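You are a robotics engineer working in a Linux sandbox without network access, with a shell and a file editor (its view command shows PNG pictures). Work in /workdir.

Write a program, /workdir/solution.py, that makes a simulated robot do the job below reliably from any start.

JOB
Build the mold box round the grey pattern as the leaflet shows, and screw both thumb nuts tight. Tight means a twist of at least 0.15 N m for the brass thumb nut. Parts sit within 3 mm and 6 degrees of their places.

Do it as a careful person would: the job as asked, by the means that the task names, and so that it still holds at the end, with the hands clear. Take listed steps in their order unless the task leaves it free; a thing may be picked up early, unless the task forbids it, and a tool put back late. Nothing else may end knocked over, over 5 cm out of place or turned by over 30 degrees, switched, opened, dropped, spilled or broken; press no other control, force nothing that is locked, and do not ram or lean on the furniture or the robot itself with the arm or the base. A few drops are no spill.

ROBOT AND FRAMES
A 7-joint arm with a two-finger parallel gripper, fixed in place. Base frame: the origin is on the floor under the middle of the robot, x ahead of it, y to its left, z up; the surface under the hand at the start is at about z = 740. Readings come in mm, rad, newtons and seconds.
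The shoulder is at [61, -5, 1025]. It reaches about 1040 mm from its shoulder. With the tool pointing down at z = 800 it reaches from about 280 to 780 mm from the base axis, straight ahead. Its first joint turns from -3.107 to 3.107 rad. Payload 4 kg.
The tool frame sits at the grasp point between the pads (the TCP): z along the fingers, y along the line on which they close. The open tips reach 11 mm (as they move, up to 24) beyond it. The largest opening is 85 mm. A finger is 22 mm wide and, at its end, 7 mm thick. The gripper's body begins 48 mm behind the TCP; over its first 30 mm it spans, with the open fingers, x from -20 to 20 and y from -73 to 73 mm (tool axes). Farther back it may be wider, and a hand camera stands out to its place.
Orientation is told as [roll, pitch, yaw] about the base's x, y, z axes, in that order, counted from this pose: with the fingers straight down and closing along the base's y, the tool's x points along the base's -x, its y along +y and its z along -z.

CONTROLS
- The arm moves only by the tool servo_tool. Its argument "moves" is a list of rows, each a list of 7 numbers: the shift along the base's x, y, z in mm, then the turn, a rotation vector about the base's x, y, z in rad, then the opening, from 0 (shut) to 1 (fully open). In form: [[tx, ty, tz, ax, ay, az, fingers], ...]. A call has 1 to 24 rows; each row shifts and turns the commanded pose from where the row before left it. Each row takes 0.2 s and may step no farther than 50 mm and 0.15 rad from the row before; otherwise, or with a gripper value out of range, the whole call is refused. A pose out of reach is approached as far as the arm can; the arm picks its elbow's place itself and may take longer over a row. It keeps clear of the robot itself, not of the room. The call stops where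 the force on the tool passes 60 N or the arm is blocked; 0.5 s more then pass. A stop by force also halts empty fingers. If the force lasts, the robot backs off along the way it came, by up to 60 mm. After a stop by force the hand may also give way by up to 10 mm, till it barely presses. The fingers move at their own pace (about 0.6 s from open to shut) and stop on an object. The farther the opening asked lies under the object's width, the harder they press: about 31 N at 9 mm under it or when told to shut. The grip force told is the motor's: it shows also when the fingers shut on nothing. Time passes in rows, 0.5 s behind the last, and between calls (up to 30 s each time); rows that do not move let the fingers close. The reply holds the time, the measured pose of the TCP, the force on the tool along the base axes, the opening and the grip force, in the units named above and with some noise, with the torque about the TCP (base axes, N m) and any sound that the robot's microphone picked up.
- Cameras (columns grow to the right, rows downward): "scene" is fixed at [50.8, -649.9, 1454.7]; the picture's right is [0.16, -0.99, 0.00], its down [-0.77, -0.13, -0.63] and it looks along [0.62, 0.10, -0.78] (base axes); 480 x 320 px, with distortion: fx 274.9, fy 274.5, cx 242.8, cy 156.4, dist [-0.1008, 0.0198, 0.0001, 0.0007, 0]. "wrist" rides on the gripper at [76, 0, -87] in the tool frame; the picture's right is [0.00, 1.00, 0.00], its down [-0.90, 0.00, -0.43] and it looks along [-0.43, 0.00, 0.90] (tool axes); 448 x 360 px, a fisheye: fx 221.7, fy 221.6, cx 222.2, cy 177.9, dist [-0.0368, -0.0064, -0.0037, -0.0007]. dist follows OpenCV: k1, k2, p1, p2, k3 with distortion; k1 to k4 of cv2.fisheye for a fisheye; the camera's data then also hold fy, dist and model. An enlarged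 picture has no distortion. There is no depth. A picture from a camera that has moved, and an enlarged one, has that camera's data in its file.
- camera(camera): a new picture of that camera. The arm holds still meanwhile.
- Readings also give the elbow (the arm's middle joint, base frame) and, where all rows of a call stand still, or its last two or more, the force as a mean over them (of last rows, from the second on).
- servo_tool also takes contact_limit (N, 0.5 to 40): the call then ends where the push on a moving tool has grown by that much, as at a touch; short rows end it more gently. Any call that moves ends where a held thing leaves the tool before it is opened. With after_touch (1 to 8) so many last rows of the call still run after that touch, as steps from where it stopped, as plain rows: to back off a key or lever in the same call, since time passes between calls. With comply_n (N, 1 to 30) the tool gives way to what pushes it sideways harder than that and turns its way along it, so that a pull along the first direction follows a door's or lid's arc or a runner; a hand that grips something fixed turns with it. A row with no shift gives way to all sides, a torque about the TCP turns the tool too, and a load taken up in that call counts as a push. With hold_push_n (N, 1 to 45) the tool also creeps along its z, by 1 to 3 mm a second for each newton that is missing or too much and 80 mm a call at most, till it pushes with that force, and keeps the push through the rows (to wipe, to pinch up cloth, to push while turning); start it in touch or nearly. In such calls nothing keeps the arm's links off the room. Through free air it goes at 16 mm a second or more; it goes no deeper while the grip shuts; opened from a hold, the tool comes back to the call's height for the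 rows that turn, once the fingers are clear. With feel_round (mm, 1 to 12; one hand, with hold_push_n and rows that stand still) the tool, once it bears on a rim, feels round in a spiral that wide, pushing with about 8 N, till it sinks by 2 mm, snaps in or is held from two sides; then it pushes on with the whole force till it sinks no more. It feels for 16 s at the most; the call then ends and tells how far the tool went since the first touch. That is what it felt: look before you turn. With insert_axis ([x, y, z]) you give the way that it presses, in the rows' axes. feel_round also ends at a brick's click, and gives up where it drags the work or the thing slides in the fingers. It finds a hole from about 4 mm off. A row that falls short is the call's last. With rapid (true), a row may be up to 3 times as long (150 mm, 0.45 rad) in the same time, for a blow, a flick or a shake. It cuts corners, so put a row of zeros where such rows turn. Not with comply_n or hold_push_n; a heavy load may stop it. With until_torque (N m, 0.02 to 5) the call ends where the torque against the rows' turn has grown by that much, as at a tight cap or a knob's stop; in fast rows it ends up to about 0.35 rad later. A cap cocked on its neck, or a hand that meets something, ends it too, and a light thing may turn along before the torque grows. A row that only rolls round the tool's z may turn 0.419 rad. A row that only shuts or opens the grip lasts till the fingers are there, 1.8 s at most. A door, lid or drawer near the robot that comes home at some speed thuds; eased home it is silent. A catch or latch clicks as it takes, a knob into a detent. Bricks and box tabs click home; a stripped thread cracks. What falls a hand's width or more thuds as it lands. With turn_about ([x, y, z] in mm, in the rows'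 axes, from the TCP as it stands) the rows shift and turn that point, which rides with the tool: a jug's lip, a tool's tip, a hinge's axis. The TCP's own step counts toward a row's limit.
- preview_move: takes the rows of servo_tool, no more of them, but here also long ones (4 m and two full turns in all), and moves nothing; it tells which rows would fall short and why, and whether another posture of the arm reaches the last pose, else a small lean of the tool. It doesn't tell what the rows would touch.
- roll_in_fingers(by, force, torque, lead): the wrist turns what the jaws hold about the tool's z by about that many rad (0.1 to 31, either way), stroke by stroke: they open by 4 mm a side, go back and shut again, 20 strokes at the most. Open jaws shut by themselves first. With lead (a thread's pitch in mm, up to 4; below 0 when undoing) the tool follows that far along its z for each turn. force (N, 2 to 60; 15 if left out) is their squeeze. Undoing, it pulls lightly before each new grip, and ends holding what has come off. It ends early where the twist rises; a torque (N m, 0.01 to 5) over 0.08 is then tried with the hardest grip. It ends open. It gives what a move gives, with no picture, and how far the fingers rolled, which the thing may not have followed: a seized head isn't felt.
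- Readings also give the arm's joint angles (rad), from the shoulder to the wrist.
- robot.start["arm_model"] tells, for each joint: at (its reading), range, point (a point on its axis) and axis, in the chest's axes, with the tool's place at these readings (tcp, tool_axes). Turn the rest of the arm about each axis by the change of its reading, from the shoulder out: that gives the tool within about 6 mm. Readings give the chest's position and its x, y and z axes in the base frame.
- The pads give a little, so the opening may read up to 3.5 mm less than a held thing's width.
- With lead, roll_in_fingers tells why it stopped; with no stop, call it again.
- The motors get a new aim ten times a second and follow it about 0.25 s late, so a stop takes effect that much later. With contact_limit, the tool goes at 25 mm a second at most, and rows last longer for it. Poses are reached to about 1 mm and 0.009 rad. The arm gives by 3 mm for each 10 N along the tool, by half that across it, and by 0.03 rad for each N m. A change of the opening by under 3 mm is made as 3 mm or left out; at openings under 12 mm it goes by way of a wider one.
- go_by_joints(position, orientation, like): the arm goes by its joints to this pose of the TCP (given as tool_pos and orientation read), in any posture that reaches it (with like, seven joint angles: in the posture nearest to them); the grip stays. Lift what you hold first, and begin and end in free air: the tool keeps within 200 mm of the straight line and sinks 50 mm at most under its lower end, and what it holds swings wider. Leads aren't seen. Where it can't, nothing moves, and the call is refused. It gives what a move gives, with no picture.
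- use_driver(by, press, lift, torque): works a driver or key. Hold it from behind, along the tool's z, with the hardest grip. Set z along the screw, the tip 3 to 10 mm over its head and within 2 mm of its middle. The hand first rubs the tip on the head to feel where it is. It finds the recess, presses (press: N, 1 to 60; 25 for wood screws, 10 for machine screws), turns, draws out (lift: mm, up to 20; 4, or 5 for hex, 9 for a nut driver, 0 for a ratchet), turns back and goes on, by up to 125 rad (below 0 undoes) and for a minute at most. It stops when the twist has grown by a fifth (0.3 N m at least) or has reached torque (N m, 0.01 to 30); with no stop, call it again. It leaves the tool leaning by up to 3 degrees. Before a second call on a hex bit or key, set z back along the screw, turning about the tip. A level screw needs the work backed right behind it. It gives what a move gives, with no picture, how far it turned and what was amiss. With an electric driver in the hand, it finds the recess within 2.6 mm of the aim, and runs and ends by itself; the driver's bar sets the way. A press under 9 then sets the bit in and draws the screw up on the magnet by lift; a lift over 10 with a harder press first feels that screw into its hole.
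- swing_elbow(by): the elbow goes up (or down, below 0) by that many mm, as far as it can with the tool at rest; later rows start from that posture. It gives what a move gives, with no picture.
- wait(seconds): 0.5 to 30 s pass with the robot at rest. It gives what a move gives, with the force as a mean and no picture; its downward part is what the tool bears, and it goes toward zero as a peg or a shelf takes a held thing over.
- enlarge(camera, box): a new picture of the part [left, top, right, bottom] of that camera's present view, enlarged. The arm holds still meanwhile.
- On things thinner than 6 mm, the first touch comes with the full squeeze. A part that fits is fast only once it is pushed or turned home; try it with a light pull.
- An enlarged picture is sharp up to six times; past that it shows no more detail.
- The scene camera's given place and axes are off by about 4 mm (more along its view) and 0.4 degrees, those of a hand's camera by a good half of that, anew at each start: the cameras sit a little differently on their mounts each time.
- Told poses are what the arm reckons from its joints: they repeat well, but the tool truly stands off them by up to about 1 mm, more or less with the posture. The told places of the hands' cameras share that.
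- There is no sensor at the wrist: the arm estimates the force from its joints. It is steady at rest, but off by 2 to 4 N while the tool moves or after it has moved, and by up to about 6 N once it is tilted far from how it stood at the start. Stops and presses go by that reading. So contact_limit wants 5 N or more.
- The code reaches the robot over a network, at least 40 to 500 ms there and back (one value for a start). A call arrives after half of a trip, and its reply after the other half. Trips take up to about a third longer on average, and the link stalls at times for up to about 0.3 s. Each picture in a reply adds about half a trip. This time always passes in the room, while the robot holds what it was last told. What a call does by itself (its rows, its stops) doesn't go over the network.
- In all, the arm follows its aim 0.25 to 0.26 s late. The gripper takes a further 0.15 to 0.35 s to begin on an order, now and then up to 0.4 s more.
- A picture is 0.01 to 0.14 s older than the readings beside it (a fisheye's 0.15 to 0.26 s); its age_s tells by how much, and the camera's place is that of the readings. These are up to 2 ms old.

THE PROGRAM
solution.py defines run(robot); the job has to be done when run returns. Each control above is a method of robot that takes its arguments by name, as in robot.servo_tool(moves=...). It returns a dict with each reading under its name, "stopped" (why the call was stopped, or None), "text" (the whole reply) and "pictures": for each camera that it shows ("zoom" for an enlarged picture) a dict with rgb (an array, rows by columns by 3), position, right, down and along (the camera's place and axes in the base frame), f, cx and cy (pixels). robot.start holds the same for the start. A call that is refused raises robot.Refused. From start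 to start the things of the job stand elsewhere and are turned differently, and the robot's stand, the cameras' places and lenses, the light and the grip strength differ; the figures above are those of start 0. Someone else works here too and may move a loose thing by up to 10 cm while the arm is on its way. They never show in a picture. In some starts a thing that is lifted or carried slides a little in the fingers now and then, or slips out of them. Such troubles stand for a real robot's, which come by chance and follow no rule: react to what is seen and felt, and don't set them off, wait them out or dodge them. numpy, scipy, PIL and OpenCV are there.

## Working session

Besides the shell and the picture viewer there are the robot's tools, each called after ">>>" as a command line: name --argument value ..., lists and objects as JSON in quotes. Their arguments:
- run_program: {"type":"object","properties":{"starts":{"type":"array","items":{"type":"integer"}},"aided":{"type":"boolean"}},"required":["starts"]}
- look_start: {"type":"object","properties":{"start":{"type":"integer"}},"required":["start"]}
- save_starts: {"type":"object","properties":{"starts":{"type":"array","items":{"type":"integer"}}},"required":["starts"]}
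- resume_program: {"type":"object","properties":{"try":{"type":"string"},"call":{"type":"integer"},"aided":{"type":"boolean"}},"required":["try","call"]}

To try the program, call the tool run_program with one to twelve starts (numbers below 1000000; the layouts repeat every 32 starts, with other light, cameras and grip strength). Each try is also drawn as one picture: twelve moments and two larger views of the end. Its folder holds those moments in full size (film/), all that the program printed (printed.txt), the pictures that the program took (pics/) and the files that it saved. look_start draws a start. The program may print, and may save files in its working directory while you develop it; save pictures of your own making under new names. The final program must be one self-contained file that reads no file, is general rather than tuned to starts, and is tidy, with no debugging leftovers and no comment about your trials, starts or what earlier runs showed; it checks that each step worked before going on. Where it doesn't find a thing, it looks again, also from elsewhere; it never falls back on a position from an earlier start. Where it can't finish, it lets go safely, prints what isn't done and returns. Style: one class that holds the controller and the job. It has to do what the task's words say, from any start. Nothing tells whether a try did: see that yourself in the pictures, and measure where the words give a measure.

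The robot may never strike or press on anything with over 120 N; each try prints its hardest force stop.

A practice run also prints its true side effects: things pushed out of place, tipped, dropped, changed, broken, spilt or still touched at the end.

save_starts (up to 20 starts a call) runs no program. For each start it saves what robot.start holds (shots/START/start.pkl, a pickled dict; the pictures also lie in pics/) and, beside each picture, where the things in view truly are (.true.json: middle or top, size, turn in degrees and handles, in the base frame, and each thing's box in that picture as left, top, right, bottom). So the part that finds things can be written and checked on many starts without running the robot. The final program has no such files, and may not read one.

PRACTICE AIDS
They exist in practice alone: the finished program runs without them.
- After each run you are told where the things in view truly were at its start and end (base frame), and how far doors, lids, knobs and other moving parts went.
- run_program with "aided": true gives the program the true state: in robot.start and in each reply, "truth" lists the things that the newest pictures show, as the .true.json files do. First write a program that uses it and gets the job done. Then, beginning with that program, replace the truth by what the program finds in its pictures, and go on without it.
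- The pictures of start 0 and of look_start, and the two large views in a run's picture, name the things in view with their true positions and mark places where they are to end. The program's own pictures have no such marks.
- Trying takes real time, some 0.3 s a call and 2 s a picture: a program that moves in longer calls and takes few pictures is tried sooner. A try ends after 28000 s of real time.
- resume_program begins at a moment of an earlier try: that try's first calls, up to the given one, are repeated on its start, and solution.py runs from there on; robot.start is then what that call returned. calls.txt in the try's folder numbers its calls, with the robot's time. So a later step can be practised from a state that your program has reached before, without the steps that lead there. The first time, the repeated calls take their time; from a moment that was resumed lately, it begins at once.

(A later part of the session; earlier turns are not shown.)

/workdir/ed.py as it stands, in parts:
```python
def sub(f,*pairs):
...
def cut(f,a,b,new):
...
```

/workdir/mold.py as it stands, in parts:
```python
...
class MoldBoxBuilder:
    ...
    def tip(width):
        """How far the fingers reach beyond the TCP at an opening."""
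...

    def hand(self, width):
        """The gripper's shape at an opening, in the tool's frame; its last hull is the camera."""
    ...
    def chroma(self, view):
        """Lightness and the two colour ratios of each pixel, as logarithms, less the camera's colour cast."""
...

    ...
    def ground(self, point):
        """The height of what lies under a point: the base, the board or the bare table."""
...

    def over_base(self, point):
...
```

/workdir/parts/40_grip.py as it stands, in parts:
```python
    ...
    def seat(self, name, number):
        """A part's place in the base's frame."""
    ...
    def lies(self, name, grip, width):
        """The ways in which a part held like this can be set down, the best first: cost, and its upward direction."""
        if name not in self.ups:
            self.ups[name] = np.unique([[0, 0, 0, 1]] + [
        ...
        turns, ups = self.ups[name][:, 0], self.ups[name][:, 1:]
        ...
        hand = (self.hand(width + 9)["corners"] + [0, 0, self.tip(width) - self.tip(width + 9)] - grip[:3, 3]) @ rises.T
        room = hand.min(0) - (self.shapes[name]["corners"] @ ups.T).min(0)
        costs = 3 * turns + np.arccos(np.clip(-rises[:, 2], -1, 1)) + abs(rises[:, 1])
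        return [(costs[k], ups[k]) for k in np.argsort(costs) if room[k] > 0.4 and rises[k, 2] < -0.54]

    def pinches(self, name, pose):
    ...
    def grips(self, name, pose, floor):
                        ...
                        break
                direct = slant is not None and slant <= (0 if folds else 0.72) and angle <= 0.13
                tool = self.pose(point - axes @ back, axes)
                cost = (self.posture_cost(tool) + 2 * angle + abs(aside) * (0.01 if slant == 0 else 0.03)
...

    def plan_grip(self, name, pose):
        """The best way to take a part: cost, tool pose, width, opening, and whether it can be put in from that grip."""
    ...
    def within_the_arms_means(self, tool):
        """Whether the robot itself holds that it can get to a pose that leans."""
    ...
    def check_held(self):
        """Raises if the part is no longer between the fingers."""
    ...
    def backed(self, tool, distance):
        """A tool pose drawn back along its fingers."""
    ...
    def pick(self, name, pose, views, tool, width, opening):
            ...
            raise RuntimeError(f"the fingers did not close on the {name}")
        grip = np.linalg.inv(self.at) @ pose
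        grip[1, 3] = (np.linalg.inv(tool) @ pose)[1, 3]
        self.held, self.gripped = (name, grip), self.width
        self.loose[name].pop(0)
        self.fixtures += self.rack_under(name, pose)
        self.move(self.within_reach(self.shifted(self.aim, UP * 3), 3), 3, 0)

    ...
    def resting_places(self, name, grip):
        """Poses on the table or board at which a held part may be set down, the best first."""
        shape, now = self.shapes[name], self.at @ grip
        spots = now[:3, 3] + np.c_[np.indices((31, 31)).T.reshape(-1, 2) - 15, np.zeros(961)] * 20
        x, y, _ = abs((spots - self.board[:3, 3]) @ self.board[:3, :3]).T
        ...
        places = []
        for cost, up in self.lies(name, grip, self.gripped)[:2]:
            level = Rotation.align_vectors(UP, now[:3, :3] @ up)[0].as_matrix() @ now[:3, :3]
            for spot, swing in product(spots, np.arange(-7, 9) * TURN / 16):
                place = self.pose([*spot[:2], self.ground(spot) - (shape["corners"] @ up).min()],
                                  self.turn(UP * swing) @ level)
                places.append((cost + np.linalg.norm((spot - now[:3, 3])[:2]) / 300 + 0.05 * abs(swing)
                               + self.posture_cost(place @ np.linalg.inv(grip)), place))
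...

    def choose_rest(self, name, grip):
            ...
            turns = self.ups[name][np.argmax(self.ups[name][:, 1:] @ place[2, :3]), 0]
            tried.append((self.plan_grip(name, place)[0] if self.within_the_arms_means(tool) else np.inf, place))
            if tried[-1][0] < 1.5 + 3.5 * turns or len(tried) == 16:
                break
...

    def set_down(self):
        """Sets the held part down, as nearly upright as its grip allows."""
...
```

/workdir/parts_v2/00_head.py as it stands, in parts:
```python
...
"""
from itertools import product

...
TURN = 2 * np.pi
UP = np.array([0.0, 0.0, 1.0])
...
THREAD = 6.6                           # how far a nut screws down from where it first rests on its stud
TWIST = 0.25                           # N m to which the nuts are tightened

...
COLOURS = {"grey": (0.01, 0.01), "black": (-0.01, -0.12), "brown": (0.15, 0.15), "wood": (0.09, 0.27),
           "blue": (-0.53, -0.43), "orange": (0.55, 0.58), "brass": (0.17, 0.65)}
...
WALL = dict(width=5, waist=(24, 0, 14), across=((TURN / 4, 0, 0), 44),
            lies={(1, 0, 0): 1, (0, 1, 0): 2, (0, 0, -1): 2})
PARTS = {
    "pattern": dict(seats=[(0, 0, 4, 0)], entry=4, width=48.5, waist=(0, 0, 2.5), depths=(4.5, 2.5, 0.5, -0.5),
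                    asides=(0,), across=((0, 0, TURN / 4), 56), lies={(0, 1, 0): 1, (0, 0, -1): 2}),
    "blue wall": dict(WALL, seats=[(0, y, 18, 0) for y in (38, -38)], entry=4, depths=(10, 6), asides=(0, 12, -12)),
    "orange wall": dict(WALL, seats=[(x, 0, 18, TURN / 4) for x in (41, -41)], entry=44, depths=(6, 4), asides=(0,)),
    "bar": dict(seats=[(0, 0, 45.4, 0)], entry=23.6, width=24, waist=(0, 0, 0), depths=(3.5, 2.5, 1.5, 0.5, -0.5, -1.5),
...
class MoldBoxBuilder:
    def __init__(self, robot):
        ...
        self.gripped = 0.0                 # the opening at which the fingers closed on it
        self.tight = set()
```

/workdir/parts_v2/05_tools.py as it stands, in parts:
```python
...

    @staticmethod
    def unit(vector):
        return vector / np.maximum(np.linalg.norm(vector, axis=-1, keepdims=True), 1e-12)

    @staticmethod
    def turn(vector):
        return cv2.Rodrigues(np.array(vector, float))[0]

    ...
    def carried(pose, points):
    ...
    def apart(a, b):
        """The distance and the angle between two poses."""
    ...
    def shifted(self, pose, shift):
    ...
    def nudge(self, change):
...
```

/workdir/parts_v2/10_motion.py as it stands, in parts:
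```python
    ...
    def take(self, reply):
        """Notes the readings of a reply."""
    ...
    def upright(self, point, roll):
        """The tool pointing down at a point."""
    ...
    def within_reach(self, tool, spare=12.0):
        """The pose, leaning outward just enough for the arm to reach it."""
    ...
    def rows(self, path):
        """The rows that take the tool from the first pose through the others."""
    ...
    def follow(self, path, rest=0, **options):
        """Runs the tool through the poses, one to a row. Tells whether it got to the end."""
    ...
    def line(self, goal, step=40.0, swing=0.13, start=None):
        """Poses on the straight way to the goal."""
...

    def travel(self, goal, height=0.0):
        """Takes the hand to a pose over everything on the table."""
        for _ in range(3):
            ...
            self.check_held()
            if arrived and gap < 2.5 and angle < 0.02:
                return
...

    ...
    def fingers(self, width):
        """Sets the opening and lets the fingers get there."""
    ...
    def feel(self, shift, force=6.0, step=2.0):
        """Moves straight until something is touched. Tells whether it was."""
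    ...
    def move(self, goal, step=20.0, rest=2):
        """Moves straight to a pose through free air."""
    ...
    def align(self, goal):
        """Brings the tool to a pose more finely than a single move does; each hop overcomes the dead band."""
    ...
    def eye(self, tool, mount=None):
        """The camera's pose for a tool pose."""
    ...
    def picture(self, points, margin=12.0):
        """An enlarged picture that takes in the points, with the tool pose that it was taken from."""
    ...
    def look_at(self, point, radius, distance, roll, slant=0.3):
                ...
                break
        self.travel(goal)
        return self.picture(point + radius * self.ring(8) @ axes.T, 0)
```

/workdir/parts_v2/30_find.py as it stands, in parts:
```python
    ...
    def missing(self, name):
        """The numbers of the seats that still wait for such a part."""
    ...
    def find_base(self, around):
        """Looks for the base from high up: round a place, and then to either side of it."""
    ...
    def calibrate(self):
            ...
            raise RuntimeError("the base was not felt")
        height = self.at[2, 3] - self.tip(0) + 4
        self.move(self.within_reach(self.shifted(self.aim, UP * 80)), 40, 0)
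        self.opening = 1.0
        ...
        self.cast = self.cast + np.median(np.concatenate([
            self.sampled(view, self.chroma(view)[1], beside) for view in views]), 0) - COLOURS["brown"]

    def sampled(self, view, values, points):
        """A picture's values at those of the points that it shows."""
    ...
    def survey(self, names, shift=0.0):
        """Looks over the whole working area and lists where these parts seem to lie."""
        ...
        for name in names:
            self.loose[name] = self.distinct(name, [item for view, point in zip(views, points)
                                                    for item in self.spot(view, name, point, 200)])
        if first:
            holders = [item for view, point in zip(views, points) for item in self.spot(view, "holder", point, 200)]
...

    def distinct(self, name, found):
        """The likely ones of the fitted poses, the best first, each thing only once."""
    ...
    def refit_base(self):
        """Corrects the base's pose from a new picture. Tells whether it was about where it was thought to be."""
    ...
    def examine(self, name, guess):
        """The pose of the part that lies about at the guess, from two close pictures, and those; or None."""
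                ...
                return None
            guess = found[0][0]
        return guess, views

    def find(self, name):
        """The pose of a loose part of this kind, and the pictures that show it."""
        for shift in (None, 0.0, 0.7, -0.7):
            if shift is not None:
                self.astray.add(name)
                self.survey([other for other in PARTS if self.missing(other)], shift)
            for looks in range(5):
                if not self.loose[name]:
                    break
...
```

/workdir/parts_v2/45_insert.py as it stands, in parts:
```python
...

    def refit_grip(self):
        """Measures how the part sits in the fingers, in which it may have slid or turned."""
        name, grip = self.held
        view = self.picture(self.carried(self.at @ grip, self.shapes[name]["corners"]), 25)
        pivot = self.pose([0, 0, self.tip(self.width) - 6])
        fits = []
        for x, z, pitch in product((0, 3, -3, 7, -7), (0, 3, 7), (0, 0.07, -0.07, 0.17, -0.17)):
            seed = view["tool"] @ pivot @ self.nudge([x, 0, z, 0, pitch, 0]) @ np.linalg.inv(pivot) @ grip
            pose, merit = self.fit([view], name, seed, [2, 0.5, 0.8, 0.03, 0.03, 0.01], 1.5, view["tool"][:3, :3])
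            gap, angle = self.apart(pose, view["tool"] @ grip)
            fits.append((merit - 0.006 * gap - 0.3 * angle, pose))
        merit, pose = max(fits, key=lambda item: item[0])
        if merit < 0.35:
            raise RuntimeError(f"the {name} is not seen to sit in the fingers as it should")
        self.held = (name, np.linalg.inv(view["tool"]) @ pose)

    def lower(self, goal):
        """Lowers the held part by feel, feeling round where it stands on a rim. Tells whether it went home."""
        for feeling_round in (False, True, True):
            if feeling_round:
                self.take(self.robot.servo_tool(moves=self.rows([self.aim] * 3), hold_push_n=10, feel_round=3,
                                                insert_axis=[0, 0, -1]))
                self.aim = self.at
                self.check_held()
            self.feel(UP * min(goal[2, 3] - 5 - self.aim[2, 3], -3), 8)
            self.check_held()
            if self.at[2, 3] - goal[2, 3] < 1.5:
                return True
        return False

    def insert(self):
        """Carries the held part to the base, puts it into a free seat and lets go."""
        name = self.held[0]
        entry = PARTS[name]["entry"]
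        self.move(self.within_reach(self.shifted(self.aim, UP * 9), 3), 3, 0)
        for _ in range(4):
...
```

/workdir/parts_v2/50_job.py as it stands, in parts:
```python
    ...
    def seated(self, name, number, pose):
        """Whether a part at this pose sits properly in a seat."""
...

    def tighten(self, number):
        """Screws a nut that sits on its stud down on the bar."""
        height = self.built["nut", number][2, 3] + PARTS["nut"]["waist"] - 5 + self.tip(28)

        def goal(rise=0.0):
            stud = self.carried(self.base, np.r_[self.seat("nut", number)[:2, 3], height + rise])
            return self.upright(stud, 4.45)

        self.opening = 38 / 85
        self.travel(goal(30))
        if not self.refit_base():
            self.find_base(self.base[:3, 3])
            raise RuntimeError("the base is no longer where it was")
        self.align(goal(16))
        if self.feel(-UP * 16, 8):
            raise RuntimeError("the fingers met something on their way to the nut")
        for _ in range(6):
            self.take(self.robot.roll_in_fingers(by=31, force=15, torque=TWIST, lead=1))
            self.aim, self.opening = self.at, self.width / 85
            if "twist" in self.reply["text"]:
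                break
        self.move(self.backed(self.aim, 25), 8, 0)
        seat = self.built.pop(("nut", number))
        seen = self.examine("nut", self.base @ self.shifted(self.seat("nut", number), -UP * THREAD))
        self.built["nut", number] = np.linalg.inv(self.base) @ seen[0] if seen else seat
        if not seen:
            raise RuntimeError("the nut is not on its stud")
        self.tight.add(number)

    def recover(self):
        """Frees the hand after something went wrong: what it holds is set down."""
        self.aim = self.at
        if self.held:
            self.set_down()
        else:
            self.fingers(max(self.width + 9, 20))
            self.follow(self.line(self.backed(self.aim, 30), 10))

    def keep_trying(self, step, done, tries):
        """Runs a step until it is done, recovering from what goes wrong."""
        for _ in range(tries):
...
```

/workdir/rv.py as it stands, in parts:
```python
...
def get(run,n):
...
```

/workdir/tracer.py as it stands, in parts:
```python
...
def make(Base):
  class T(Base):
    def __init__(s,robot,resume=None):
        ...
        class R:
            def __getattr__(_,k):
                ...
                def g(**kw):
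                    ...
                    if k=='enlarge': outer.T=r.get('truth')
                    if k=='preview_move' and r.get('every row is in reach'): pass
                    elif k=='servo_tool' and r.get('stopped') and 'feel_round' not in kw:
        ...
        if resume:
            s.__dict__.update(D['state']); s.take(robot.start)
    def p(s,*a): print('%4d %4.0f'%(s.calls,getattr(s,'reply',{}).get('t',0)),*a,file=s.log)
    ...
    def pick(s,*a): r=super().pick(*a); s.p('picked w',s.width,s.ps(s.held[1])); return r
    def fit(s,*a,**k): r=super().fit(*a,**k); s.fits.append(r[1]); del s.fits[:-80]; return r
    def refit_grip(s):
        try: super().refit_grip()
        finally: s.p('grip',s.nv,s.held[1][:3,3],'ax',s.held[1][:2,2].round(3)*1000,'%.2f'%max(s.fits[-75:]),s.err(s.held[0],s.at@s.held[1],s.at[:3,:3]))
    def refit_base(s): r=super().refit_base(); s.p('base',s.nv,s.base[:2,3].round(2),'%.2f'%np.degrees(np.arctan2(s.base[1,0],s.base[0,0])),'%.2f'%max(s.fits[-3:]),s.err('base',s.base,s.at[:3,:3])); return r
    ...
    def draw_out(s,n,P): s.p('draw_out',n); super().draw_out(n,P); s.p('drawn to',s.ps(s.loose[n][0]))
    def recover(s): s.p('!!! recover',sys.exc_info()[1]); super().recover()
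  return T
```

```bash
cd /workdir && grep -h calibrated runs/01[23]*/log.txt | cut -c1-170; cat > /tmp/e2.py <<'E'
from ed import *
sub('00_head.py','''        self.tight = set()''','''        self.tight = set()                 # the seat numbers of the nuts that are tight
        self.calibrated = False''')
sub('10_motion.py',
'''    def travel(self, goal, height=0.0):
        """Takes the hand to a pose over everything on the table."""''',
'''    def travel(self, goal, height=0.0, slack=1.0):
        """Takes the hand to a pose over everything on the table."""''',
'''            if arrived and gap < 2.5 and angle < 0.02:''','''            if not self.reply["stopped"] and gap < 2.5 * slack and angle < 0.02 * slack:''',
'''        self.travel(goal)
        return self.picture(point''','''        self.travel(goal, slack=8)
        return self.picture(point''')
sub('30_find.py',
'''self.sampled(view, self.chroma(view)[1], beside) for view in views]), 0) - COLOURS["brown"]
''','''self.sampled(view, self.chroma(view)[1], beside) for view in views]), 0) - COLOURS["brown"]
        self.calibrated = True
''',
'''            self.loose[name] = self.distinct(name, [item for view, point in zip(views, points)
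                                                    for item in self.spot(view, name, point, 200)])
''','''            found = [item for view, point in zip(views, points) for item in self.spot(view, name, point, 200)]
            self.loose[name] = self.distinct(name, [(pose, merit) for pose, merit in found
                                                    if name in self.astray or not self.over_base(pose[:3, 3])])
''',
'''            guess = found[0][0]
        return guess, views
''','''            guess = found[0][0]
        resting, merit = self.fit(views, name, self.settled(name, guess), [2, 2, 0.5, 0.002, 0.002, 0.05], axes=np.eye(3))
        return resting if merit > found[0][1] - 0.05 and not on_base else guess, views

    def settled(self, name, pose):
        """The pose that a part takes when it sinks flat on the ground."""
        planes = ConvexHull(self.shapes[name]["corners"]).equations
        *normal, offset = planes[np.argmin(planes[:, :3] @ pose[2, :3])]
        return self.pose([*pose[:2, 3], self.ground(pose[:3, 3]) - offset],
                         self.between(pose[:3, :3] @ normal, -UP) @ pose[:3, :3])
''')
sub('05_tools.py','''    @staticmethod
    def pose(''','''    @staticmethod
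    def between(start, end):
        """The least turn that takes one direction to another."""
        return Rotation.align_vectors(end, start)[0].as_matrix()

    @staticmethod
    def pose(''')
sub('40_grip.py',
'''        """The ways in which a part held like this can be set down, the best first: cost, and its upward direction."""''',
'''        """The ways to set down a part held like this, the best first: cost, its upward direction and its height."""''',
'''        room = hand.min(0) - (self.shapes[name]["corners"] @ ups.T).min(0)
        costs = 3 * turns + np.arccos(np.clip(-rises[:, 2], -1, 1)) + abs(rises[:, 1])
        return [(costs[k], ups[k]) for k in np.argsort(costs) if room[k] > 0.4 and rises[k, 2] < -0.54]
''','''        heights = -(self.shapes[name]["corners"] @ ups.T).min(0)
        drops = np.maximum(0.4 - hand.min(0) - heights, 0)
        costs = 3 * turns + np.arccos(np.clip(-rises[:, 2], -1, 1)) + abs(rises[:, 1]) + 1.5 * drops
        return [(costs[k], ups[k], heights[k] + drops[k]) for k in np.argsort(costs) if drops[k] < 8 and rises[k, 2] < -0.5]
''',
'''                direct = slant is not None and slant <= (0 if folds else 0.72) and angle <= 0.13
''','''                direct = (slant is not None and slant <= (0 if folds else 0.72)
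                          and abs(square[:, 1] @ axes[:, 2]) < (0.13 if "wall" in name else 0.06))
''',
'''        grip = np.linalg.inv(self.at) @ pose
        grip[1, 3] = (np.linalg.inv(tool) @ pose)[1, 3]
''','''        grip = np.linalg.inv(self.at) @ pose
        grip[1, 3] = (np.linalg.inv(tool) @ pose)[1, 3]
        if width == WALL["width"]:
            grip[:3, :3] = self.between(grip[:3, 1] * np.sign(grip[1, 1]), [0, 1, 0]) @ grip[:3, :3]
            grip[1, 3] = 0
''',
'''        for cost, up in self.lies(name, grip, self.gripped)[:2]:
            level = Rotation.align_vectors(UP, now[:3, :3] @ up)[0].as_matrix() @ now[:3, :3]
            for spot, swing in product(spots, np.arange(-7, 9) * TURN / 16):
                place = self.pose([*spot[:2], self.ground(spot) - (shape["corners"] @ up).min()],
                                  self.turn(UP * swing) @ level)
''','''        for cost, up, height in self.lies(name, grip, self.gripped)[:2]:
            level = self.between(now[:3, :3] @ up, UP) @ now[:3, :3]
            for spot, swing in product(spots, np.arange(-7, 9) * TURN / 16):
                place = self.pose([*spot[:2], self.ground(spot) + height], self.turn(UP * swing) @ level)
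''',
'''        shape, now = self.shapes[name], self.at @ grip
        spots''','''        now = self.at @ grip
        spots''',
'''            tried.append((self.plan_grip(name, place)[0] if self.within_the_arms_means(tool) else np.inf, place))
''','''            later = min(self.plan_grip(name, self.settled(name, place))[0], 50)
            tried.append((later if self.within_the_arms_means(tool) else np.inf, place))
''')
cut('45_insert.py','    def refit_grip','    def insert','''    def refit_grip(self):
        """Measures how the part sits in the fingers, in which it may have slid down or, less likely, aside or round."""
        name, grip = self.held
        view = self.picture(self.carried(self.at @ grip, self.shapes[name]["corners"]), 25)
        tool, pivot = view["tool"], self.pose([0, 0, self.tip(self.width) - 6])
        down = self.unit(-tool[2, :3] * [1, 0, 1])
        edgewise = self.gripped < 10
        fits = []
        for drop, x, pitch in product((-2, 0, 2.5, 5, 7.5), (0, 3, -3, 7, -7), (0, 0.07, -0.07, 0.17, -0.17)):
            seed = tool @ pivot @ self.nudge([*(down * drop + [x, 0, 0]), 0, pitch, 0]) @ np.linalg.inv(pivot) @ grip
            plain = x == pitch == 0
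            slack = [0.4, 0.3, 1.5, 0.005, 0.005, 0.005] if plain and edgewise else [1.5, 0.5, 1.5, 0.02, 0.02, 0.01]
            pose, merit = self.fit([view], name, seed, slack, 1.5, tool[:3, :3])
            gap, angle = self.apart(pose, tool @ grip)
            fits.append((merit - 0.004 * gap - 0.3 * angle - (not plain) * (0.12 if edgewise else 0.03), pose))
        merit, pose = max(fits, key=lambda item: item[0])
        if merit < 0.3:
            raise RuntimeError(f"the {name} is not seen to sit in the fingers as it should")
        self.held = (name, np.linalg.inv(tool) @ pose)

    def lower(self, goal):
        """Lowers the held part by feel, feeling round where it stands on a rim. Tells whether it may be let go."""
        for feeling_round in (False, True, True):
            if feeling_round:
                self.take(self.robot.servo_tool(moves=self.rows([self.aim] * 3), hold_push_n=10, feel_round=3,
                                                insert_axis=[0, 0, -1]))
                self.aim = self.at
                self.check_held()
            self.feel(UP * min(goal[2, 3] - 5 - self.aim[2, 3], -3), 8)
            self.check_held()
            if self.at[2, 3] - goal[2, 3] < 1.5:
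                return True
        return self.at[2, 3] - goal[2, 3] < (3.5 if self.held[0] == "nut" else 5.5)

''')
cut('50_job.py','    def tighten',None,'''    def tighten(self, number):
        """Screws a nut that sits on its stud down on the bar, and sees that it is down."""
        height = self.built["nut", number][2, 3] + PARTS["nut"]["waist"][2] - 5 + self.tip(28)

        def goal(rise=0.0):
            stud = self.carried(self.base, np.r_[self.seat("nut", number)[:2, 3], height + rise])
            return self.upright(stud, 4.45)

        self.opening = 38 / 85
        self.travel(goal(30))
        if not self.refit_base():
            self.find_base(self.base[:3, 3])
            raise RuntimeError("the base is no longer where it was")
        self.align(goal(16))
        if self.feel(-UP * 16, 8):
            raise RuntimeError("the fingers met something on their way to the nut")
        for _ in range(6):
            self.take(self.robot.roll_in_fingers(by=31, force=15, torque=TWIST, lead=1))
            self.aim, self.opening = self.at, self.width / 85
            twisted = "rose to the torque" in self.reply["text"]
            if twisted or self.at[2, 3] < goal(-THREAD - 3)[2, 3]:
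                break
        self.move(self.backed(self.aim, 25), 8, 0)
        self.built.pop(("nut", number))
        seen = self.examine("nut", self.base @ self.shifted(self.seat("nut", number), -UP * THREAD))
        if not seen or not self.seated("nut", number, seen[0]):
            self.loose["nut"].insert(0, self.base @ self.seat("nut", number))
            raise RuntimeError("the nut is not on its stud")
        self.built["nut", number] = np.linalg.inv(self.base) @ seen[0]
        if not twisted or self.built["nut", number][2, 3] > self.seat("nut", number)[2, 3] - THREAD + 2:
            raise RuntimeError("the nut is not yet tight on the bar")
        self.tight.add(number)

    def undone(self):
        """What is left to do, in the leaflet's order: a description and a step toward it."""
        steps = [("find the base", self.calibrate)] * (not self.calibrated)
        steps += [("find the parts", lambda: self.survey(PARTS))] * (self.board is None)
        for name in PARTS:
            steps += [(f"put in {name} {k + 1}", partial(self.build_in, name)) for k in self.missing(name)]
            if name == "nut":
                steps += [(f"tighten nut {k + 1}", partial(self.tighten, k)) for k in range(2) if k not in self.tight]
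        return steps

    def recover(self):
        """Frees the hand after something went wrong: what it holds is set down."""
        self.aim = self.at
        self.check_held()
        if self.held:
            self.set_down()
        else:
            self.fingers(max(self.width + 9, 20))
            self.follow(self.line(self.backed(self.aim, 30), 10))

    def withdraw(self):
        """Takes the hand up and away from the work; what it still holds is first lowered till it rests."""
        self.aim = self.at
        if self.held:
            self.feel(UP * (self.table - self.at[2, 3]), step=4)
            self.fingers(self.width + 12)
            self.held = None
        self.follow(self.line(self.backed(self.aim, 30), 10))
        self.follow(self.line(self.within_reach(self.shifted(self.aim, UP * 100))), 1)

    def run(self):
        """Works through the job; a step that goes wrong is begun again from a new look."""
        tries, troubled = Counter(), False
        while self.undone() and max(tries.values(), default=0) < TRIES:
            what, step = self.undone()[0]
            tries[what] += 1
            try:
                if troubled:
                    self.recover()
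                troubled = False
                step()
            except (RuntimeError, self.robot.Refused) as trouble:
                print(f"While trying to {what}: {trouble}.")
                troubled = True
        self.withdraw()
        left = [what for what, _ in self.undone()]
        print("Not done: " + ", ".join(left) + "." if left else "The mold box is built and both nuts are tight.")


def run(robot):
    MoldBoxBuilder(robot).run()
''')
sub('00_head.py','from itertools import product','from collections import Counter\nfrom functools import partial\nfrom itertools import product',
'''TWIST = 0.25 ''','''TRIES = 16                             # steps spent on one item of the job before giving up
TWIST = 0.25 ''')
sub('/workdir/tracer.py','''    def recover(s): s.p('!!! recover',sys.exc_info()[1]); super().recover()''','''    def recover(s): s.p('recover'); super().recover()
    def run(s):
        import mold
        mold.print=lambda *a:(s.p('!!!',*a),print(*a))
        try: super().run()
        except Exception: s.p('CRASH',traceback.format_exc()); print('CRASH')''',
'''if k=='preview_move' and r.get('every row is in reach'): pass''','''if k=='preview_move' and 'every row is in reach' in r['text']: pass''',
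"s.__dict__.update(D['state']); s.take(robot.start)","s.__dict__.update(D['state']); s.take(robot.start); s.calibrated=True; s.nv=0; s.calls=0",
"'%.2f'%max(s.fits[-75:])","'%.2f'%max(s.fits[-125:])","del s.fits[:-80]","del s.fits[:-130]")
E
PYTHONPATH=. python /tmp/e2.py && sh build.sh && OMP_NUM_THREADS=1 python t16.py | head -4
```

```text
  12    33 calibrated [ 437.8 -452.3  764.9] t0.1 y66.0 table 739.92 [1.21 2.24 1.56 1.77 0.18 0.43] [-0.02 -0.07]
  11    22 calibrated [  69.8 -638.1  764.8] t0.0 y179.8 table 739.82 [-0.73  2.29 -0.24  1.49  2.84  1.55] [0.03 0.04]
  12    27 calibrated [ 395.1 -507.6  765.1] t0.0 y44.9 table 740.12 [-1.92  0.6  -2.44  0.59 -0.15  0.64] [ 0.01 -0.  ]
  11    26 calibrated [ 465.3 -437.2  765. ] t0.1 y44.9 table 740.02 [ 1.81 -0.38  6.45 -0.46 -0.2  -0.43] [ 0.   -0.02]
  12   29 calibrated [637.3  19.6 764.4] t0.0 y90.1 table 739.42 [ 2.12 -2.11 -0.83 -2.37  2.13  0.42] [-0.02  0.01] ERR [-0.66 -0.39 -0.58] y0.1 tilt 0
  11   21 calibrated [  69.8 -638.1  764.7] t0.1 y-0.1 table 739.72 [-0.72  2.22 -0.01  1.57  2.91  1.17] [0.03 0.04] ERR [-0.17 -0.1  -0.28] y-0.1 tilt 0
  12   26 calibrated [ 395.1 -507.6  764.7] t0.0 y44.9 table 739.72 [-2.03  0.44 -2.09  0.39 -0.03  0.46] [ 0.01 -0.  ] ERR [ 0.11  0.43 -0.28] y-0.1 tilt 0
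  11   24 calibrated [ 429.5 -472.1  764.5] t0.1 y45.0 table 739.52 [ 0.13  1.86 -3.57  2.1  -1.34 -0.6 ] [ 0.01 -0.03] ERR [-0.48 -0.12 -0.48] y0.0 tilt 0
  11   25 calibrated [ 465.2 -437.2  764.9] t0.1 y44.9 table 739.92 [ 1.81 -0.37  6.48 -0.24 -0.18 -0.63] [ 0.01 -0.02] ERR [ 0.23 -0.22 -0.08] y-0.1 tilt 0
['[ 410.32 -519.69  779.01] t93.2 y-43.3', '[ 795.91 -247.22  752.69] t95.5 y-67.0'] 735.1773252329227 309.50016155084637 [  60.     0.  1024.7]
[ 256.54 -494.26  763.81] t90.2 y42.0 [-0.67  0.75 -0.  ]
0 [-0.67  0.75 -0.  ] 39 37 37 1.3922257809467489
45 [-1.    0.06 -0.  ] 39 37 37 1.2920424377489477
```

```bash
cd /workdir && cat > /tmp/e3.py <<'E'
from ed import *
sub('30_find.py','height = self.at[2, 3] - self.tip(0) + 4\n','height = self.at[2, 3] - self.tip(0) + 4.25\n')
sub('50_job.py','''        while self.undone() and max(tries.values(), default=0) < TRIES:
''','''        while self.undone() and tries[self.undone()[0][0]] < TRIES:
''')
sub('00_head.py','TRIES = 16 ','TRIES = 20 ')
E
PYTHONPATH=. python /tmp/e3.py && sh build.sh && python -c "import mold"
```

```text
(no output)
```

>>> run_program --starts '[0,1,2,4,8]' --aided true

```text
start 0: the program ran to its end; ended at 1151 s after 428 calls; force stops 0; side effects: none; picture: runs/014_start0/film.png
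truly, at the start (base frame, mm): grooved mold base middle [465.0, -508.0, 789.0], turned -135.0 degrees; grey hexagon pattern middle [397.0, -379.0, 757.0], turned 124.0 degrees; blue mold wall middle [600.0, -373.0, 771.0], turned -135.0 degrees; orange mold wall middle [373.0, -635.0, 771.0], turned -45.0 degrees; blue mold wall middle [646.0, -419.0, 771.0], turned -135.0 degrees; orange mold wall middle [330.0, -679.0, 771.0], turned -45.0 degrees; black clamp bar middle [518.0, -605.0, 754.0], turned -135.0 degrees; white pouring cone middle [468.0, -354.0, 767.0], turned -112.0 degrees; brass thumb nut middle [403.0, -260.0, 747.0], turned -98.0 degrees; brass thumb nut middle [309.0, -441.0, 747.0], turned 58.0 degrees; small red hexagon middle [738.0, -129.0, 748.0], turned -135.0 degrees; black packet middle [797.0, -197.0, 749.0], turned -132.0 degrees
truly, at the end (base frame, mm): grooved mold base middle [465.0, -508.0, 789.0], turned -135.0 degrees; grey hexagon pattern middle [465.0, -508.0, 769.0], turned 45.0 degrees; blue mold wall middle [492.0, -535.0, 783.0], turned 45.0 degrees; orange mold wall middle [495.0, -479.0, 783.0], turned -45.0 degrees; blue mold wall middle [438.0, -481.0, 783.0], turned 45.0 degrees; orange mold wall middle [436.0, -537.0, 783.0], turned -45.0 degrees; black clamp bar middle [465.0, -507.0, 810.0], turned -135.0 degrees; white pouring cone middle [465.0, -508.0, 821.0], turned -127.0 degrees; brass thumb nut middle [414.0, -558.0, 822.0], turned -142.0 degrees; brass thumb nut middle [516.0, -457.0, 822.0], turned 44.0 degrees; brown project board middle [487.0, -529.0, 750.0], turned -135.0 degrees; leaflet middle [679.0, -721.0, 873.0], turned -135.0 degrees
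truly, parts that move: brown kit box inner wall turns from 90 (shut) to 0 (open) degrees: -0 at the start, -0 to -0 on the way, -0 at the end
While trying to put in blue wall 2: the blue wall is no longer where it was.
The mold box is built and both nuts are tight.

start 1: the program ran to its end; ended at 1228 s after 394 calls; force stops 0; side effects: none; picture: runs/014_start1/film.png
truly, at the start (base frame, mm): grooved mold base middle [438.0, -452.0, 789.0], turned 66.0 degrees; grey hexagon pattern middle [571.0, -269.0, 757.0], turned 55.0 degrees; blue mold wall middle [600.0, -303.0, 771.0], turned -135.0 degrees; orange mold wall middle [373.0, -564.0, 771.0], turned -45.0 degrees; blue mold wall middle [646.0, -349.0, 771.0], turned -135.0 degrees; orange mold wall middle [330.0, -608.0, 771.0], turned -45.0 degrees; black clamp bar middle [340.0, -682.0, 754.0], turned 146.0 degrees; white pouring cone middle [256.0, -400.0, 758.0], turned -121.0 degrees; brass thumb nut middle [310.0, -252.0, 747.0], turned 103.0 degrees; brass thumb nut middle [625.0, -231.0, 756.0], turned 35.0 degrees; small red hexagon middle [738.0, -59.0, 748.0], turned -135.0 degrees; black packet middle [797.0, -127.0, 749.0], turned -132.0 degrees; brown project board middle [486.0, -458.0, 750.0], turned -135.0 degrees; white tub middle [830.0, -214.0, 751.0], turned -135.0 degrees; gold tub middle [873.0, -171.0, 751.0], turned -135.0 degrees
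truly, at the end (base frame, mm): grooved mold base middle [432.0, -450.0, 789.0], turned 65.0 degrees; grey hexagon pattern middle [432.0, -450.0, 769.0], turned 67.0 degrees; blue mold wall middle [398.0, -434.0, 783.0], turned 66.0 degrees; orange mold wall middle [415.0, -487.0, 783.0], turned -25.0 degrees; blue mold wall middle [467.0, -465.0, 783.0], turned 66.0 degrees; orange mold wall middle [449.0, -412.0, 783.0], turned -24.0 degrees; black clamp bar middle [432.0, -450.0, 810.0], turned 65.0 degrees; white pouring cone middle [432.0, -450.0, 821.0], turned -130.0 degrees; brass thumb nut middle [402.0, -515.0, 822.0], turned 72.0 degrees; brass thumb nut middle [462.0, -384.0, 822.0], turned 11.0 degrees; brown project board middle [487.0, -458.0, 750.0], turned -135.0 degrees; leaflet middle [680.0, -660.0, 873.0], turned -135.0 degrees
truly, parts that move: brown kit box inner wall turns from 90 (shut) to 0 (open) degrees: -0 at the start, -0 to -0 on the way, -0 at the end
The mold box is built and both nuts are tight.

start 2: the program ran to its end; ended at 1051 s after 415 calls; force stops 0; side effects: none; picture: runs/014_start2/film.png
truly, at the start (base frame, mm): grooved mold base middle [638.0, 20.0, 789.0], turned -90.0 degrees; grey hexagon pattern middle [477.0, 241.0, 748.0], turned 149.0 degrees; blue mold wall middle [638.0, 210.0, 771.0], turned -90.0 degrees; orange mold wall middle [663.0, -135.0, 771.0], turned 0.0 degrees; blue mold wall middle [703.0, 210.0, 771.0], turned -90.0 degrees; orange mold wall middle [663.0, -197.0, 771.0], turned 0.0 degrees; black clamp bar middle [765.0, 5.0, 754.0], turned -112.0 degrees; white pouring cone middle [490.0, -39.0, 752.0], turned 44.0 degrees; brass thumb nut middle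 [504.0, 156.0, 756.0], turned 79.0 degrees; brass thumb nut middle [497.0, -134.0, 752.0], turned 60.0 degrees; brown project board middle [668.0, 20.0, 750.0], turned -90.0 degrees
truly, at the end (base frame, mm): grooved mold base middle [638.0, 20.0, 789.0], turned -90.0 degrees; grey hexagon pattern middle [638.0, 20.0, 769.0], turned 90.0 degrees; blue mold wall middle [600.0, 19.0, 783.0], turned -90.0 degrees; orange mold wall middle [638.0, -21.0, 783.0], turned 0.0 degrees; blue mold wall middle [676.0, 20.0, 783.0], turned -90.0 degrees; orange mold wall middle [638.0, 61.0, 783.0], turned 0.0 degrees; black clamp bar middle [638.0, 20.0, 810.0], turned -90.0 degrees; white pouring cone middle [639.0, 20.0, 821.0], turned -41.0 degrees; brass thumb nut middle [638.0, -52.0, 822.0], turned 55.0 degrees; brass thumb nut middle [638.0, 92.0, 822.0], turned 91.0 degrees; brown project board middle [668.0, 20.0, 750.0], turned -90.0 degrees; leaflet middle [947.0, -13.0, 873.0], turned -90.0 degrees
truly, parts that move: brown kit box inner wall turns from 90 (shut) to 0 (open) degrees: -0 at the start, -0 to -0 on the way, -0 at the end
While trying to put in nut 1: the nut is no longer where it was.
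The mold box is built and both nuts are tight.

start 4: the program ran to its end; ended at 1001 s after 403 calls; force stops 0; side effects: none; picture: runs/014_start4/film.png
truly, at the start (base frame, mm): grooved mold base middle [70.0, -638.0, 789.0], turned -180.0 degrees; grey hexagon pattern middle [277.0, -513.0, 757.0], turned 103.0 degrees; blue mold wall middle [260.0, -638.0, 771.0], turned -180.0 degrees; orange mold wall middle [-85.0, -663.0, 771.0], turned -90.0 degrees; blue mold wall middle [260.0, -703.0, 771.0], turned -180.0 degrees; orange mold wall middle [-147.0, -663.0, 771.0], turned -90.0 degrees; black clamp bar middle [99.0, -776.0, 754.0], turned -160.0 degrees; white pouring cone middle [-22.0, -427.0, 758.0], turned -120.0 degrees; brass thumb nut middle [89.0, -431.0, 747.0], turned 41.0 degrees; brass thumb nut middle [-142.0, -548.0, 756.0], turned -122.0 degrees; brown project board middle [70.0, -668.0, 750.0], turned -180.0 degrees
truly, at the end (base frame, mm): grooved mold base middle [71.0, -638.0, 789.0], turned -180.0 degrees; grey hexagon pattern middle [71.0, -639.0, 769.0], turned 180.0 degrees; blue mold wall middle [71.0, -601.0, 783.0], turned -180.0 degrees; orange mold wall middle [30.0, -639.0, 783.0], turned -90.0 degrees; blue mold wall middle [71.0, -676.0, 783.0], turned -180.0 degrees; orange mold wall middle [112.0, -638.0, 783.0], turned -90.0 degrees; black clamp bar middle [70.0, -639.0, 810.0], turned 180.0 degrees; white pouring cone middle [71.0, -638.0, 821.0], turned -121.0 degrees; brass thumb nut middle [-1.0, -638.0, 822.0], turned 40.0 degrees; brass thumb nut middle [143.0, -638.0, 822.0], turned -104.0 degrees; brown project board middle [70.0, -668.0, 750.0], turned -180.0 degrees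; leaflet middle [59.0, -947.0, 873.0], turned -178.0 degrees
truly, parts that move: brown kit box inner wall turns from 90 (shut) to 0 (open) degrees: -0 at the start, -0 to -0 on the way, -0 at the end; brown kit box left front ear turns from 90 (shut) to 0 (open) degrees: -0 at the start, -0 to -0 on the way, -0 at the end; brown kit box wall top turns from 90 (shut) to 0 (open) degrees: -0 at the start, -0 to -0 on the way, -0 at the end
While trying to put in nut 1: the nut slipped out of the fingers.
While trying to put in nut 2: the nut is no longer where it was.
The mold box is built and both nuts are tight.

start 8: the program ran to its end; ended at 966 s after 363 calls; force stops 0; side effects: none; picture: runs/014_start8/film.png
truly, at the start (base frame, mm): grooved mold base middle [430.0, -472.0, 789.0], turned -135.0 degrees; grey hexagon pattern middle [431.0, -288.0, 757.0], turned 57.0 degrees; blue mold wall middle [564.0, -338.0, 771.0], turned -135.0 degrees; orange mold wall middle [338.0, -600.0, 771.0], turned -45.0 degrees; blue mold wall middle [610.0, -384.0, 771.0], turned -135.0 degrees; orange mold wall middle [294.0, -643.0, 771.0], turned -45.0 degrees; black clamp bar middle [515.0, -557.0, 754.0], turned -135.0 degrees; white pouring cone middle [184.0, -614.0, 767.0], turned 2.0 degrees; brass thumb nut middle [299.0, -426.0, 756.0], turned 94.0 degrees; brass thumb nut middle [175.0, -518.0, 754.0], turned -138.0 degrees; small red hexagon middle [702.0, -94.0, 748.0], turned -135.0 degrees; brown kit box left front ear middle [800.0, 14.0, 741.0], turned to -0.0 degrees (shut 90.0, open 0.0); black packet middle [762.0, -162.0, 749.0], turned -132.0 degrees; brown kit box inner wall middle [839.0, -106.0, 741.0],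 turned to -0.0 degrees (shut 90.0, open 0.0); brown kit box wall top middle [859.0, -85.0, 741.0], turned to -0.0 degrees (shut 90.0, open 0.0); brown kit box front wall middle [880.0, -65.0, 741.0], turned to -0.0 degrees (shut 90.0, open 0.0)
truly, at the end (base frame, mm): grooved mold base middle [429.0, -472.0, 789.0], turned -135.0 degrees; grey hexagon pattern middle [430.0, -473.0, 769.0], turned 45.0 degrees; blue mold wall middle [403.0, -446.0, 783.0], turned 45.0 degrees; orange mold wall middle [459.0, -444.0, 783.0], turned -45.0 degrees; blue mold wall middle [456.0, -499.0, 783.0], turned 45.0 degrees; orange mold wall middle [401.0, -502.0, 783.0], turned -45.0 degrees; black clamp bar middle [430.0, -473.0, 810.0], turned -135.0 degrees; white pouring cone middle [430.0, -472.0, 821.0], turned 19.0 degrees; brass thumb nut middle [481.0, -422.0, 822.0], turned 113.0 degrees; brass thumb nut middle [378.0, -523.0, 822.0], turned 54.0 degrees; brown project board middle [451.0, -494.0, 750.0], turned -135.0 degrees; leaflet middle [647.0, -695.0, 873.0], turned -134.0 degrees
truly, parts that move: brown kit box left front ear turns from 90 (shut) to 0 (open) degrees: -0 at the start, -0 to -0 on the way, -0 at the end; brown kit box inner wall turns from 90 (shut) to 0 (open) degrees: -0 at the start, -0 to -0 on the way, -0 at the end; brown kit box wall top turns from 90 (shut) to 0 (open) degrees: -0 at the start, -0 to -0 on the way, -0 at the end; brown kit box front wall turns from 90 (shut) to 0 (open) degrees: -0 at the start, -0 to -0 on the way, -0 at the end
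The mold box is built and both nuts are tight.
```

View /workdir/runs/014_start1/film.png

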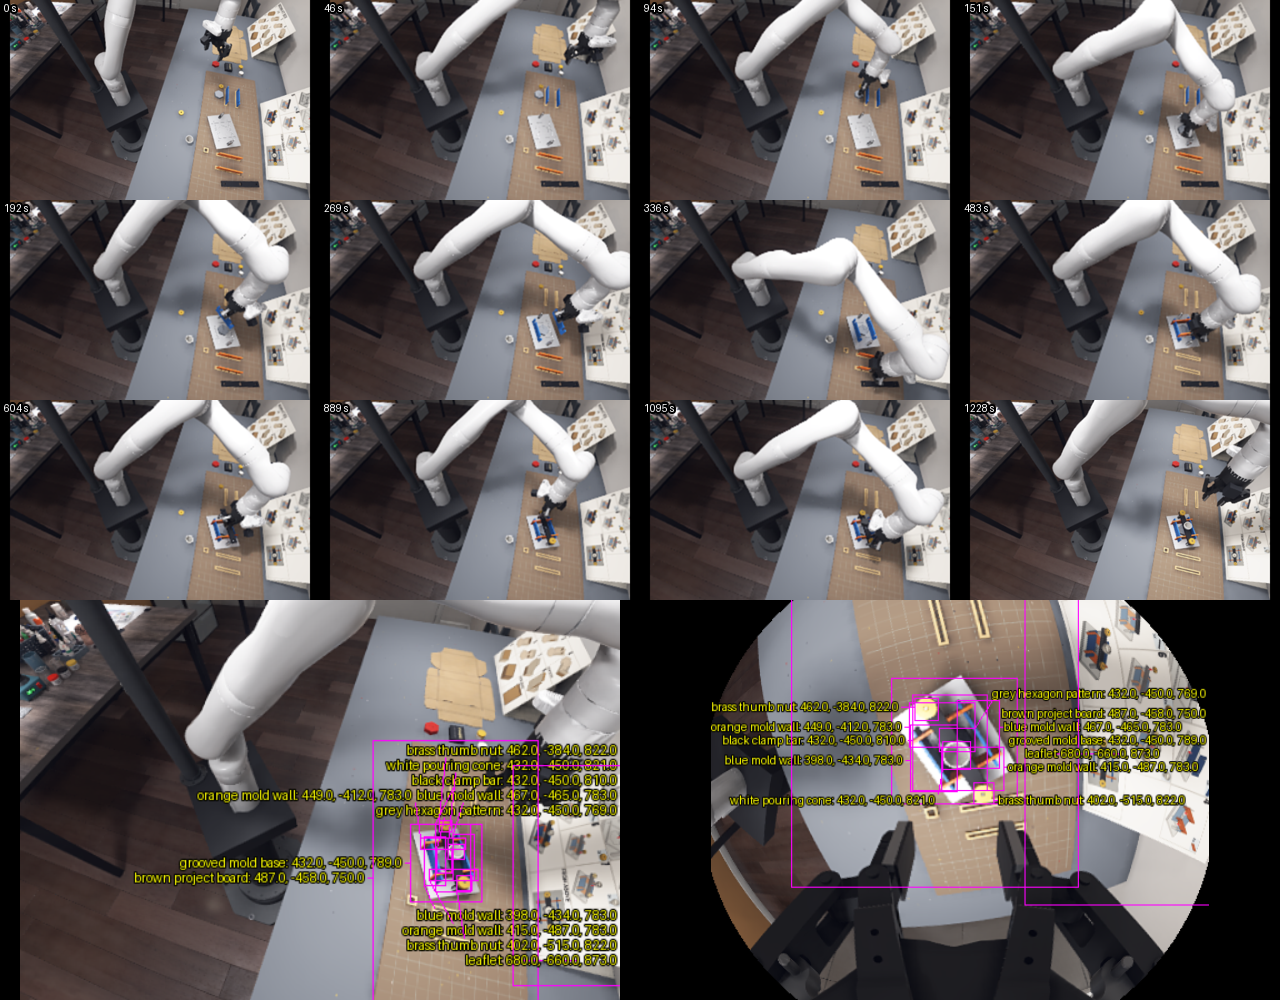

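```bash
cd /workdir; cat > lg.sh <<'E'
#!/bin/sh
# brief of logs: only the noteworthy lines
for f in "$@"; do echo "## $f"; grep -E "!!!|FAILED|CRASH|Error|rest at|draw|NONE|first touch|lower False|find_base|  stop [^t]|stop the|preview|False grip|swing" $f/log.txt | cut -c1-170; done
E
chmod +x lg.sh; ./lg.sh runs/014*; sed -n '/=== tighten 0/,$p' runs/014_start1/log.txt | cut -c1-330
```

```text
## runs/014_start0
   2    3 find_base [ 585. -427.  765.] [ 460.6 -509.6  765. ] t0.0 y45.0
 120  245   <servo_tool> ['the tool went since the first touch: [-3.2, 2.4, -0.1]', 'stopped in row 2: it sank and bears again, or is held from two sides; the commanded p
 122  255   <servo_tool> ['the tool went since the first touch: [0.0, 1.6, -0.2]', 'stopped in row 2: it sank and bears again, or is held from two sides; the commanded po
 132  282 !!! While trying to put in blue wall 2: the blue wall is no longer where it was.
 241  482 plan 3.85 [ 528.8 -590.6  776.6] t174.6 y-134.7 roll 1.69 str -8 24 37 False grip [18.   0.  22.8] t174.6 y-180.0 0.1s
 247  496 rest at [ 376.8 -444.7  753.9] t0.0 y45.4 0.8s
 428 1150 !!! The mold box is built and both nuts are tight.
## runs/014_start1
   2    3 find_base [ 599. -371.  765.] [ 437.7 -455.8  765. ] t0.0 y66.0
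  52  133   <servo_tool> ['the tool went since the first touch: [-4.9, 2.8, -0.2]'] [434.7, -452.1, 789.2]
 192  441   <servo_tool> ['the tool went since the first touch: [0.0, 1.3, -0.1]'] [417.0, -487.2, 819.9]
 194  460   <servo_tool> ['the tool went since the first touch: [-0.4, -0.7, -0.1]'] [416.3, -487.9, 819.9]
 195  480 lower False [-0.54  0.61  6.39]
 214  516   <servo_tool> ['the tool went since the first touch: [-1.5, 1.9, 0.8]', 'stopped in row 2: it sank and bears again, or is held from two sides; the commanded po
 216  526   <servo_tool> ['the tool went since the first touch: [1.1, -0.1, -0.5]'] [416.4, -487.0, 819.8]
 394 1228 !!! The mold box is built and both nuts are tight.
## runs/014_start2
   2    4 find_base [704.  49. 765.] [634.4  18.6 765. ] t0.0 y90.1
 118  214   <servo_tool> ['the tool went since the first touch: [-2.3, -0.6, -0.2]', 'stopped in row 2: it sank and bears again, or is held from two sides; the commanded 
 120  223   <servo_tool> ['the tool went since the first touch: [1.0, 1.2, -0.6]'] [674.8, 19.5, 809.5]
 190  357   <servo_tool> ['the tool went since the first touch: [0.3, -1.0, -0.5]', 'stopped in row 2: it sank and bears again, or is held from two sides; the commanded p
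 238  452 !!! While trying to put in nut 1: the nut is no longer where it was.
 242  457 examine FAILED nut 74 [503. 155. 756.] 0.01 0s
 282  517 examine FAILED nut 87 [634. 247. 764.] 0.41 1s
 288  527 examine FAILED nut 90 [636. 253. 764.] 0.17 1s
 292  534 examine FAILED nut 92 [701. 258. 763.] 0.28 1s
 415 1051 !!! The mold box is built and both nuts are tight.
## runs/014_start4
   2    2 find_base [ 186. -728.  765.] [  68.2 -639.4  765. ] t0.0 y179.9
 193  332 plan 4.11 [  98.4 -771.8  778.5] t170.8 y-160.4 roll 1.87 str -9 24 37 False grip [ 0.   0.  24.6] t170.8 y-179.8 0.1s
 199  342 rest at [  79.1 -537.8  754. ] t0.0 y-2.7 0.9s
 251  433   stop in row 4: the held thing left the tool; the commande [87.3, -430.3, 779.4] [0.2, -1.7, -0.8]
 251  435 !!! While trying to put in nut 1: the nut slipped out of the fingers.
 289  493 !!! While trying to put in nut 2: the nut is no longer where it was.
 293  498 examine FAILED nut 91 [-142. -548.  756.] 0.05 0s
 403 1001 !!! The mold box is built and both nuts are tight.
## runs/014_start8
   2    5 find_base [ 592. -385.  765.] [ 430.3 -471.3  765. ] t0.0 y45.1
 363  966 !!! The mold box is built and both nuts are tight.
 322  751 === tighten 0
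 324  754 base 95 [ 432.52 -450.5 ] 65.82 0.88 ERR [-0.67  0.18 -0.06] y-0.2 tilt 0
 328  761 align 2 [-0.11  0.02  0.51] 4.8 mrad roll 4.45 str -159
 330  764   <roll_in_fingers> ['fingers rolled: 17.279', 'strokes: 6'] [461.9, -384.3, 848.1]
 331  829   <roll_in_fingers> ['fingers rolled: 12.566', 'strokes: 5'] [462.0, -384.5, 845.9]
 332  889   <roll_in_fingers> ['fingers rolled: 7.854', 'strokes: 5', 'stopped: the twist at the wrist rose to the torque asked for'] [461.6, -384.0, 844.9]
 336  945 base 97 [ 432.65 -450.21] 65.78 0.79 ERR [ 1.25 -0.58 -0.07] y-0.2 tilt 0
 338  950 examine nut [96, 98] onbase [72.4  0.2 58.2] t1.1 y0.0 0.82 ERR [ 0.22 -0.11  1.22] y0.0 tilt 0 1s
 338  950 === tighten 1
 340  954 base 99 [ 432.23 -449.65] 65.83 0.89 ERR [ 0.01  0.68 -0.07] y-0.2 tilt 0
 348  966 align 4 [ 0.65 -0.16 -0.02] 5.0 mrad roll 4.45 str -98
 350  969   <roll_in_fingers> ['fingers rolled: 17.104', 'strokes: 6'] [402.2, -515.5, 847.7]
 351 1034   <roll_in_fingers> ['fingers rolled: 12.566', 'strokes: 5'] [402.5, -515.2, 845.8]
 352 1095   <roll_in_fingers> ['fingers rolled: 7.854', 'strokes: 5', 'stopped: the twist at the wrist rose to the torque asked for'] [402.3, -515.0, 845.4]
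 356 1151 base 101 [ 432.1  -450.01] 65.55 0.80 ERR [-0.03 -0.09 -0.07] y0.5 tilt 0
 358 1157 examine nut [100, 102] onbase [-72.1  -0.1  58.4] t0.9 y0.0 0.68 ERR [ 0.32 -0.71  1.43] y0.0 tilt 0 1s
 358 1157 === build cone 23:47:01
 362 1166 examine cone [103, 104] [ 256.7 -400.2  759.6] t0.3 y0.2 0.93 ERR [ 0.68 -0.22  1.57] y0.0 tilt 0 1s
 362 1166 plan 0.02 [ 256.6 -400.1  788.7] t179.7 y-44.8 roll 3.48 str -285 36 49 True grip [ 0.   0.  29.1] t180.0 y-45.0 0.1s
 368 1180 picked w 34.8 [ 0.1  0.  28.4] t179.7 y-45.2
 371 1185 grip 106 [ 0.05 -0.07 28.45] ax [ 5. -0.] 0.94 ERR [ 0.06 -0.02 -1.35] y-0.0 tilt 0
 372 1185 base 107 [ 432.3  -450.01] 65.52 0.84 ERR [ 0.18 -0.24 -0.06] y0.5 tilt 0
 375 1193 grip 108 [ 0.01 -0.06 28.49] ax [ 5. -1.] 0.87 ERR [ 0.42 -0.23 -1.71] y-0.0 tilt 0
 376 1193 base 109 [ 432.24 -449.83] 65.55 0.88 ERR [-0.   -0.29 -0.07] y0.5 tilt 0
 384 1209 align 4 [ 0.44 -0.65 -0.15] 3.2 mrad roll 3.07 str -134
 384 1209 goal [ 432.06 -449.75  849.95]
 385 1209   stop touch [432.2, -450.2, 851.1] [-0.9, 1.6, 1.4]
 385 1212 lower True [ 0.14 -0.45  1.15]
 387 1216 === build cone 23:47:57
 390 1218 base 111 [ 432.29 -449.99] 65.54 0.85 ERR [ 0.19 -0.22 -0.07] y0.5 tilt 0
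 392 1223 examine cone [110, 112] onbase [-0.2 -0.5 57.5] t0.3 y-75.1 0.91 ERR [ 0.69 -0.43  1.55] y-0.0 tilt 0 1s
 394 1228 !!! The mold box is built and both nuts are tight.
```

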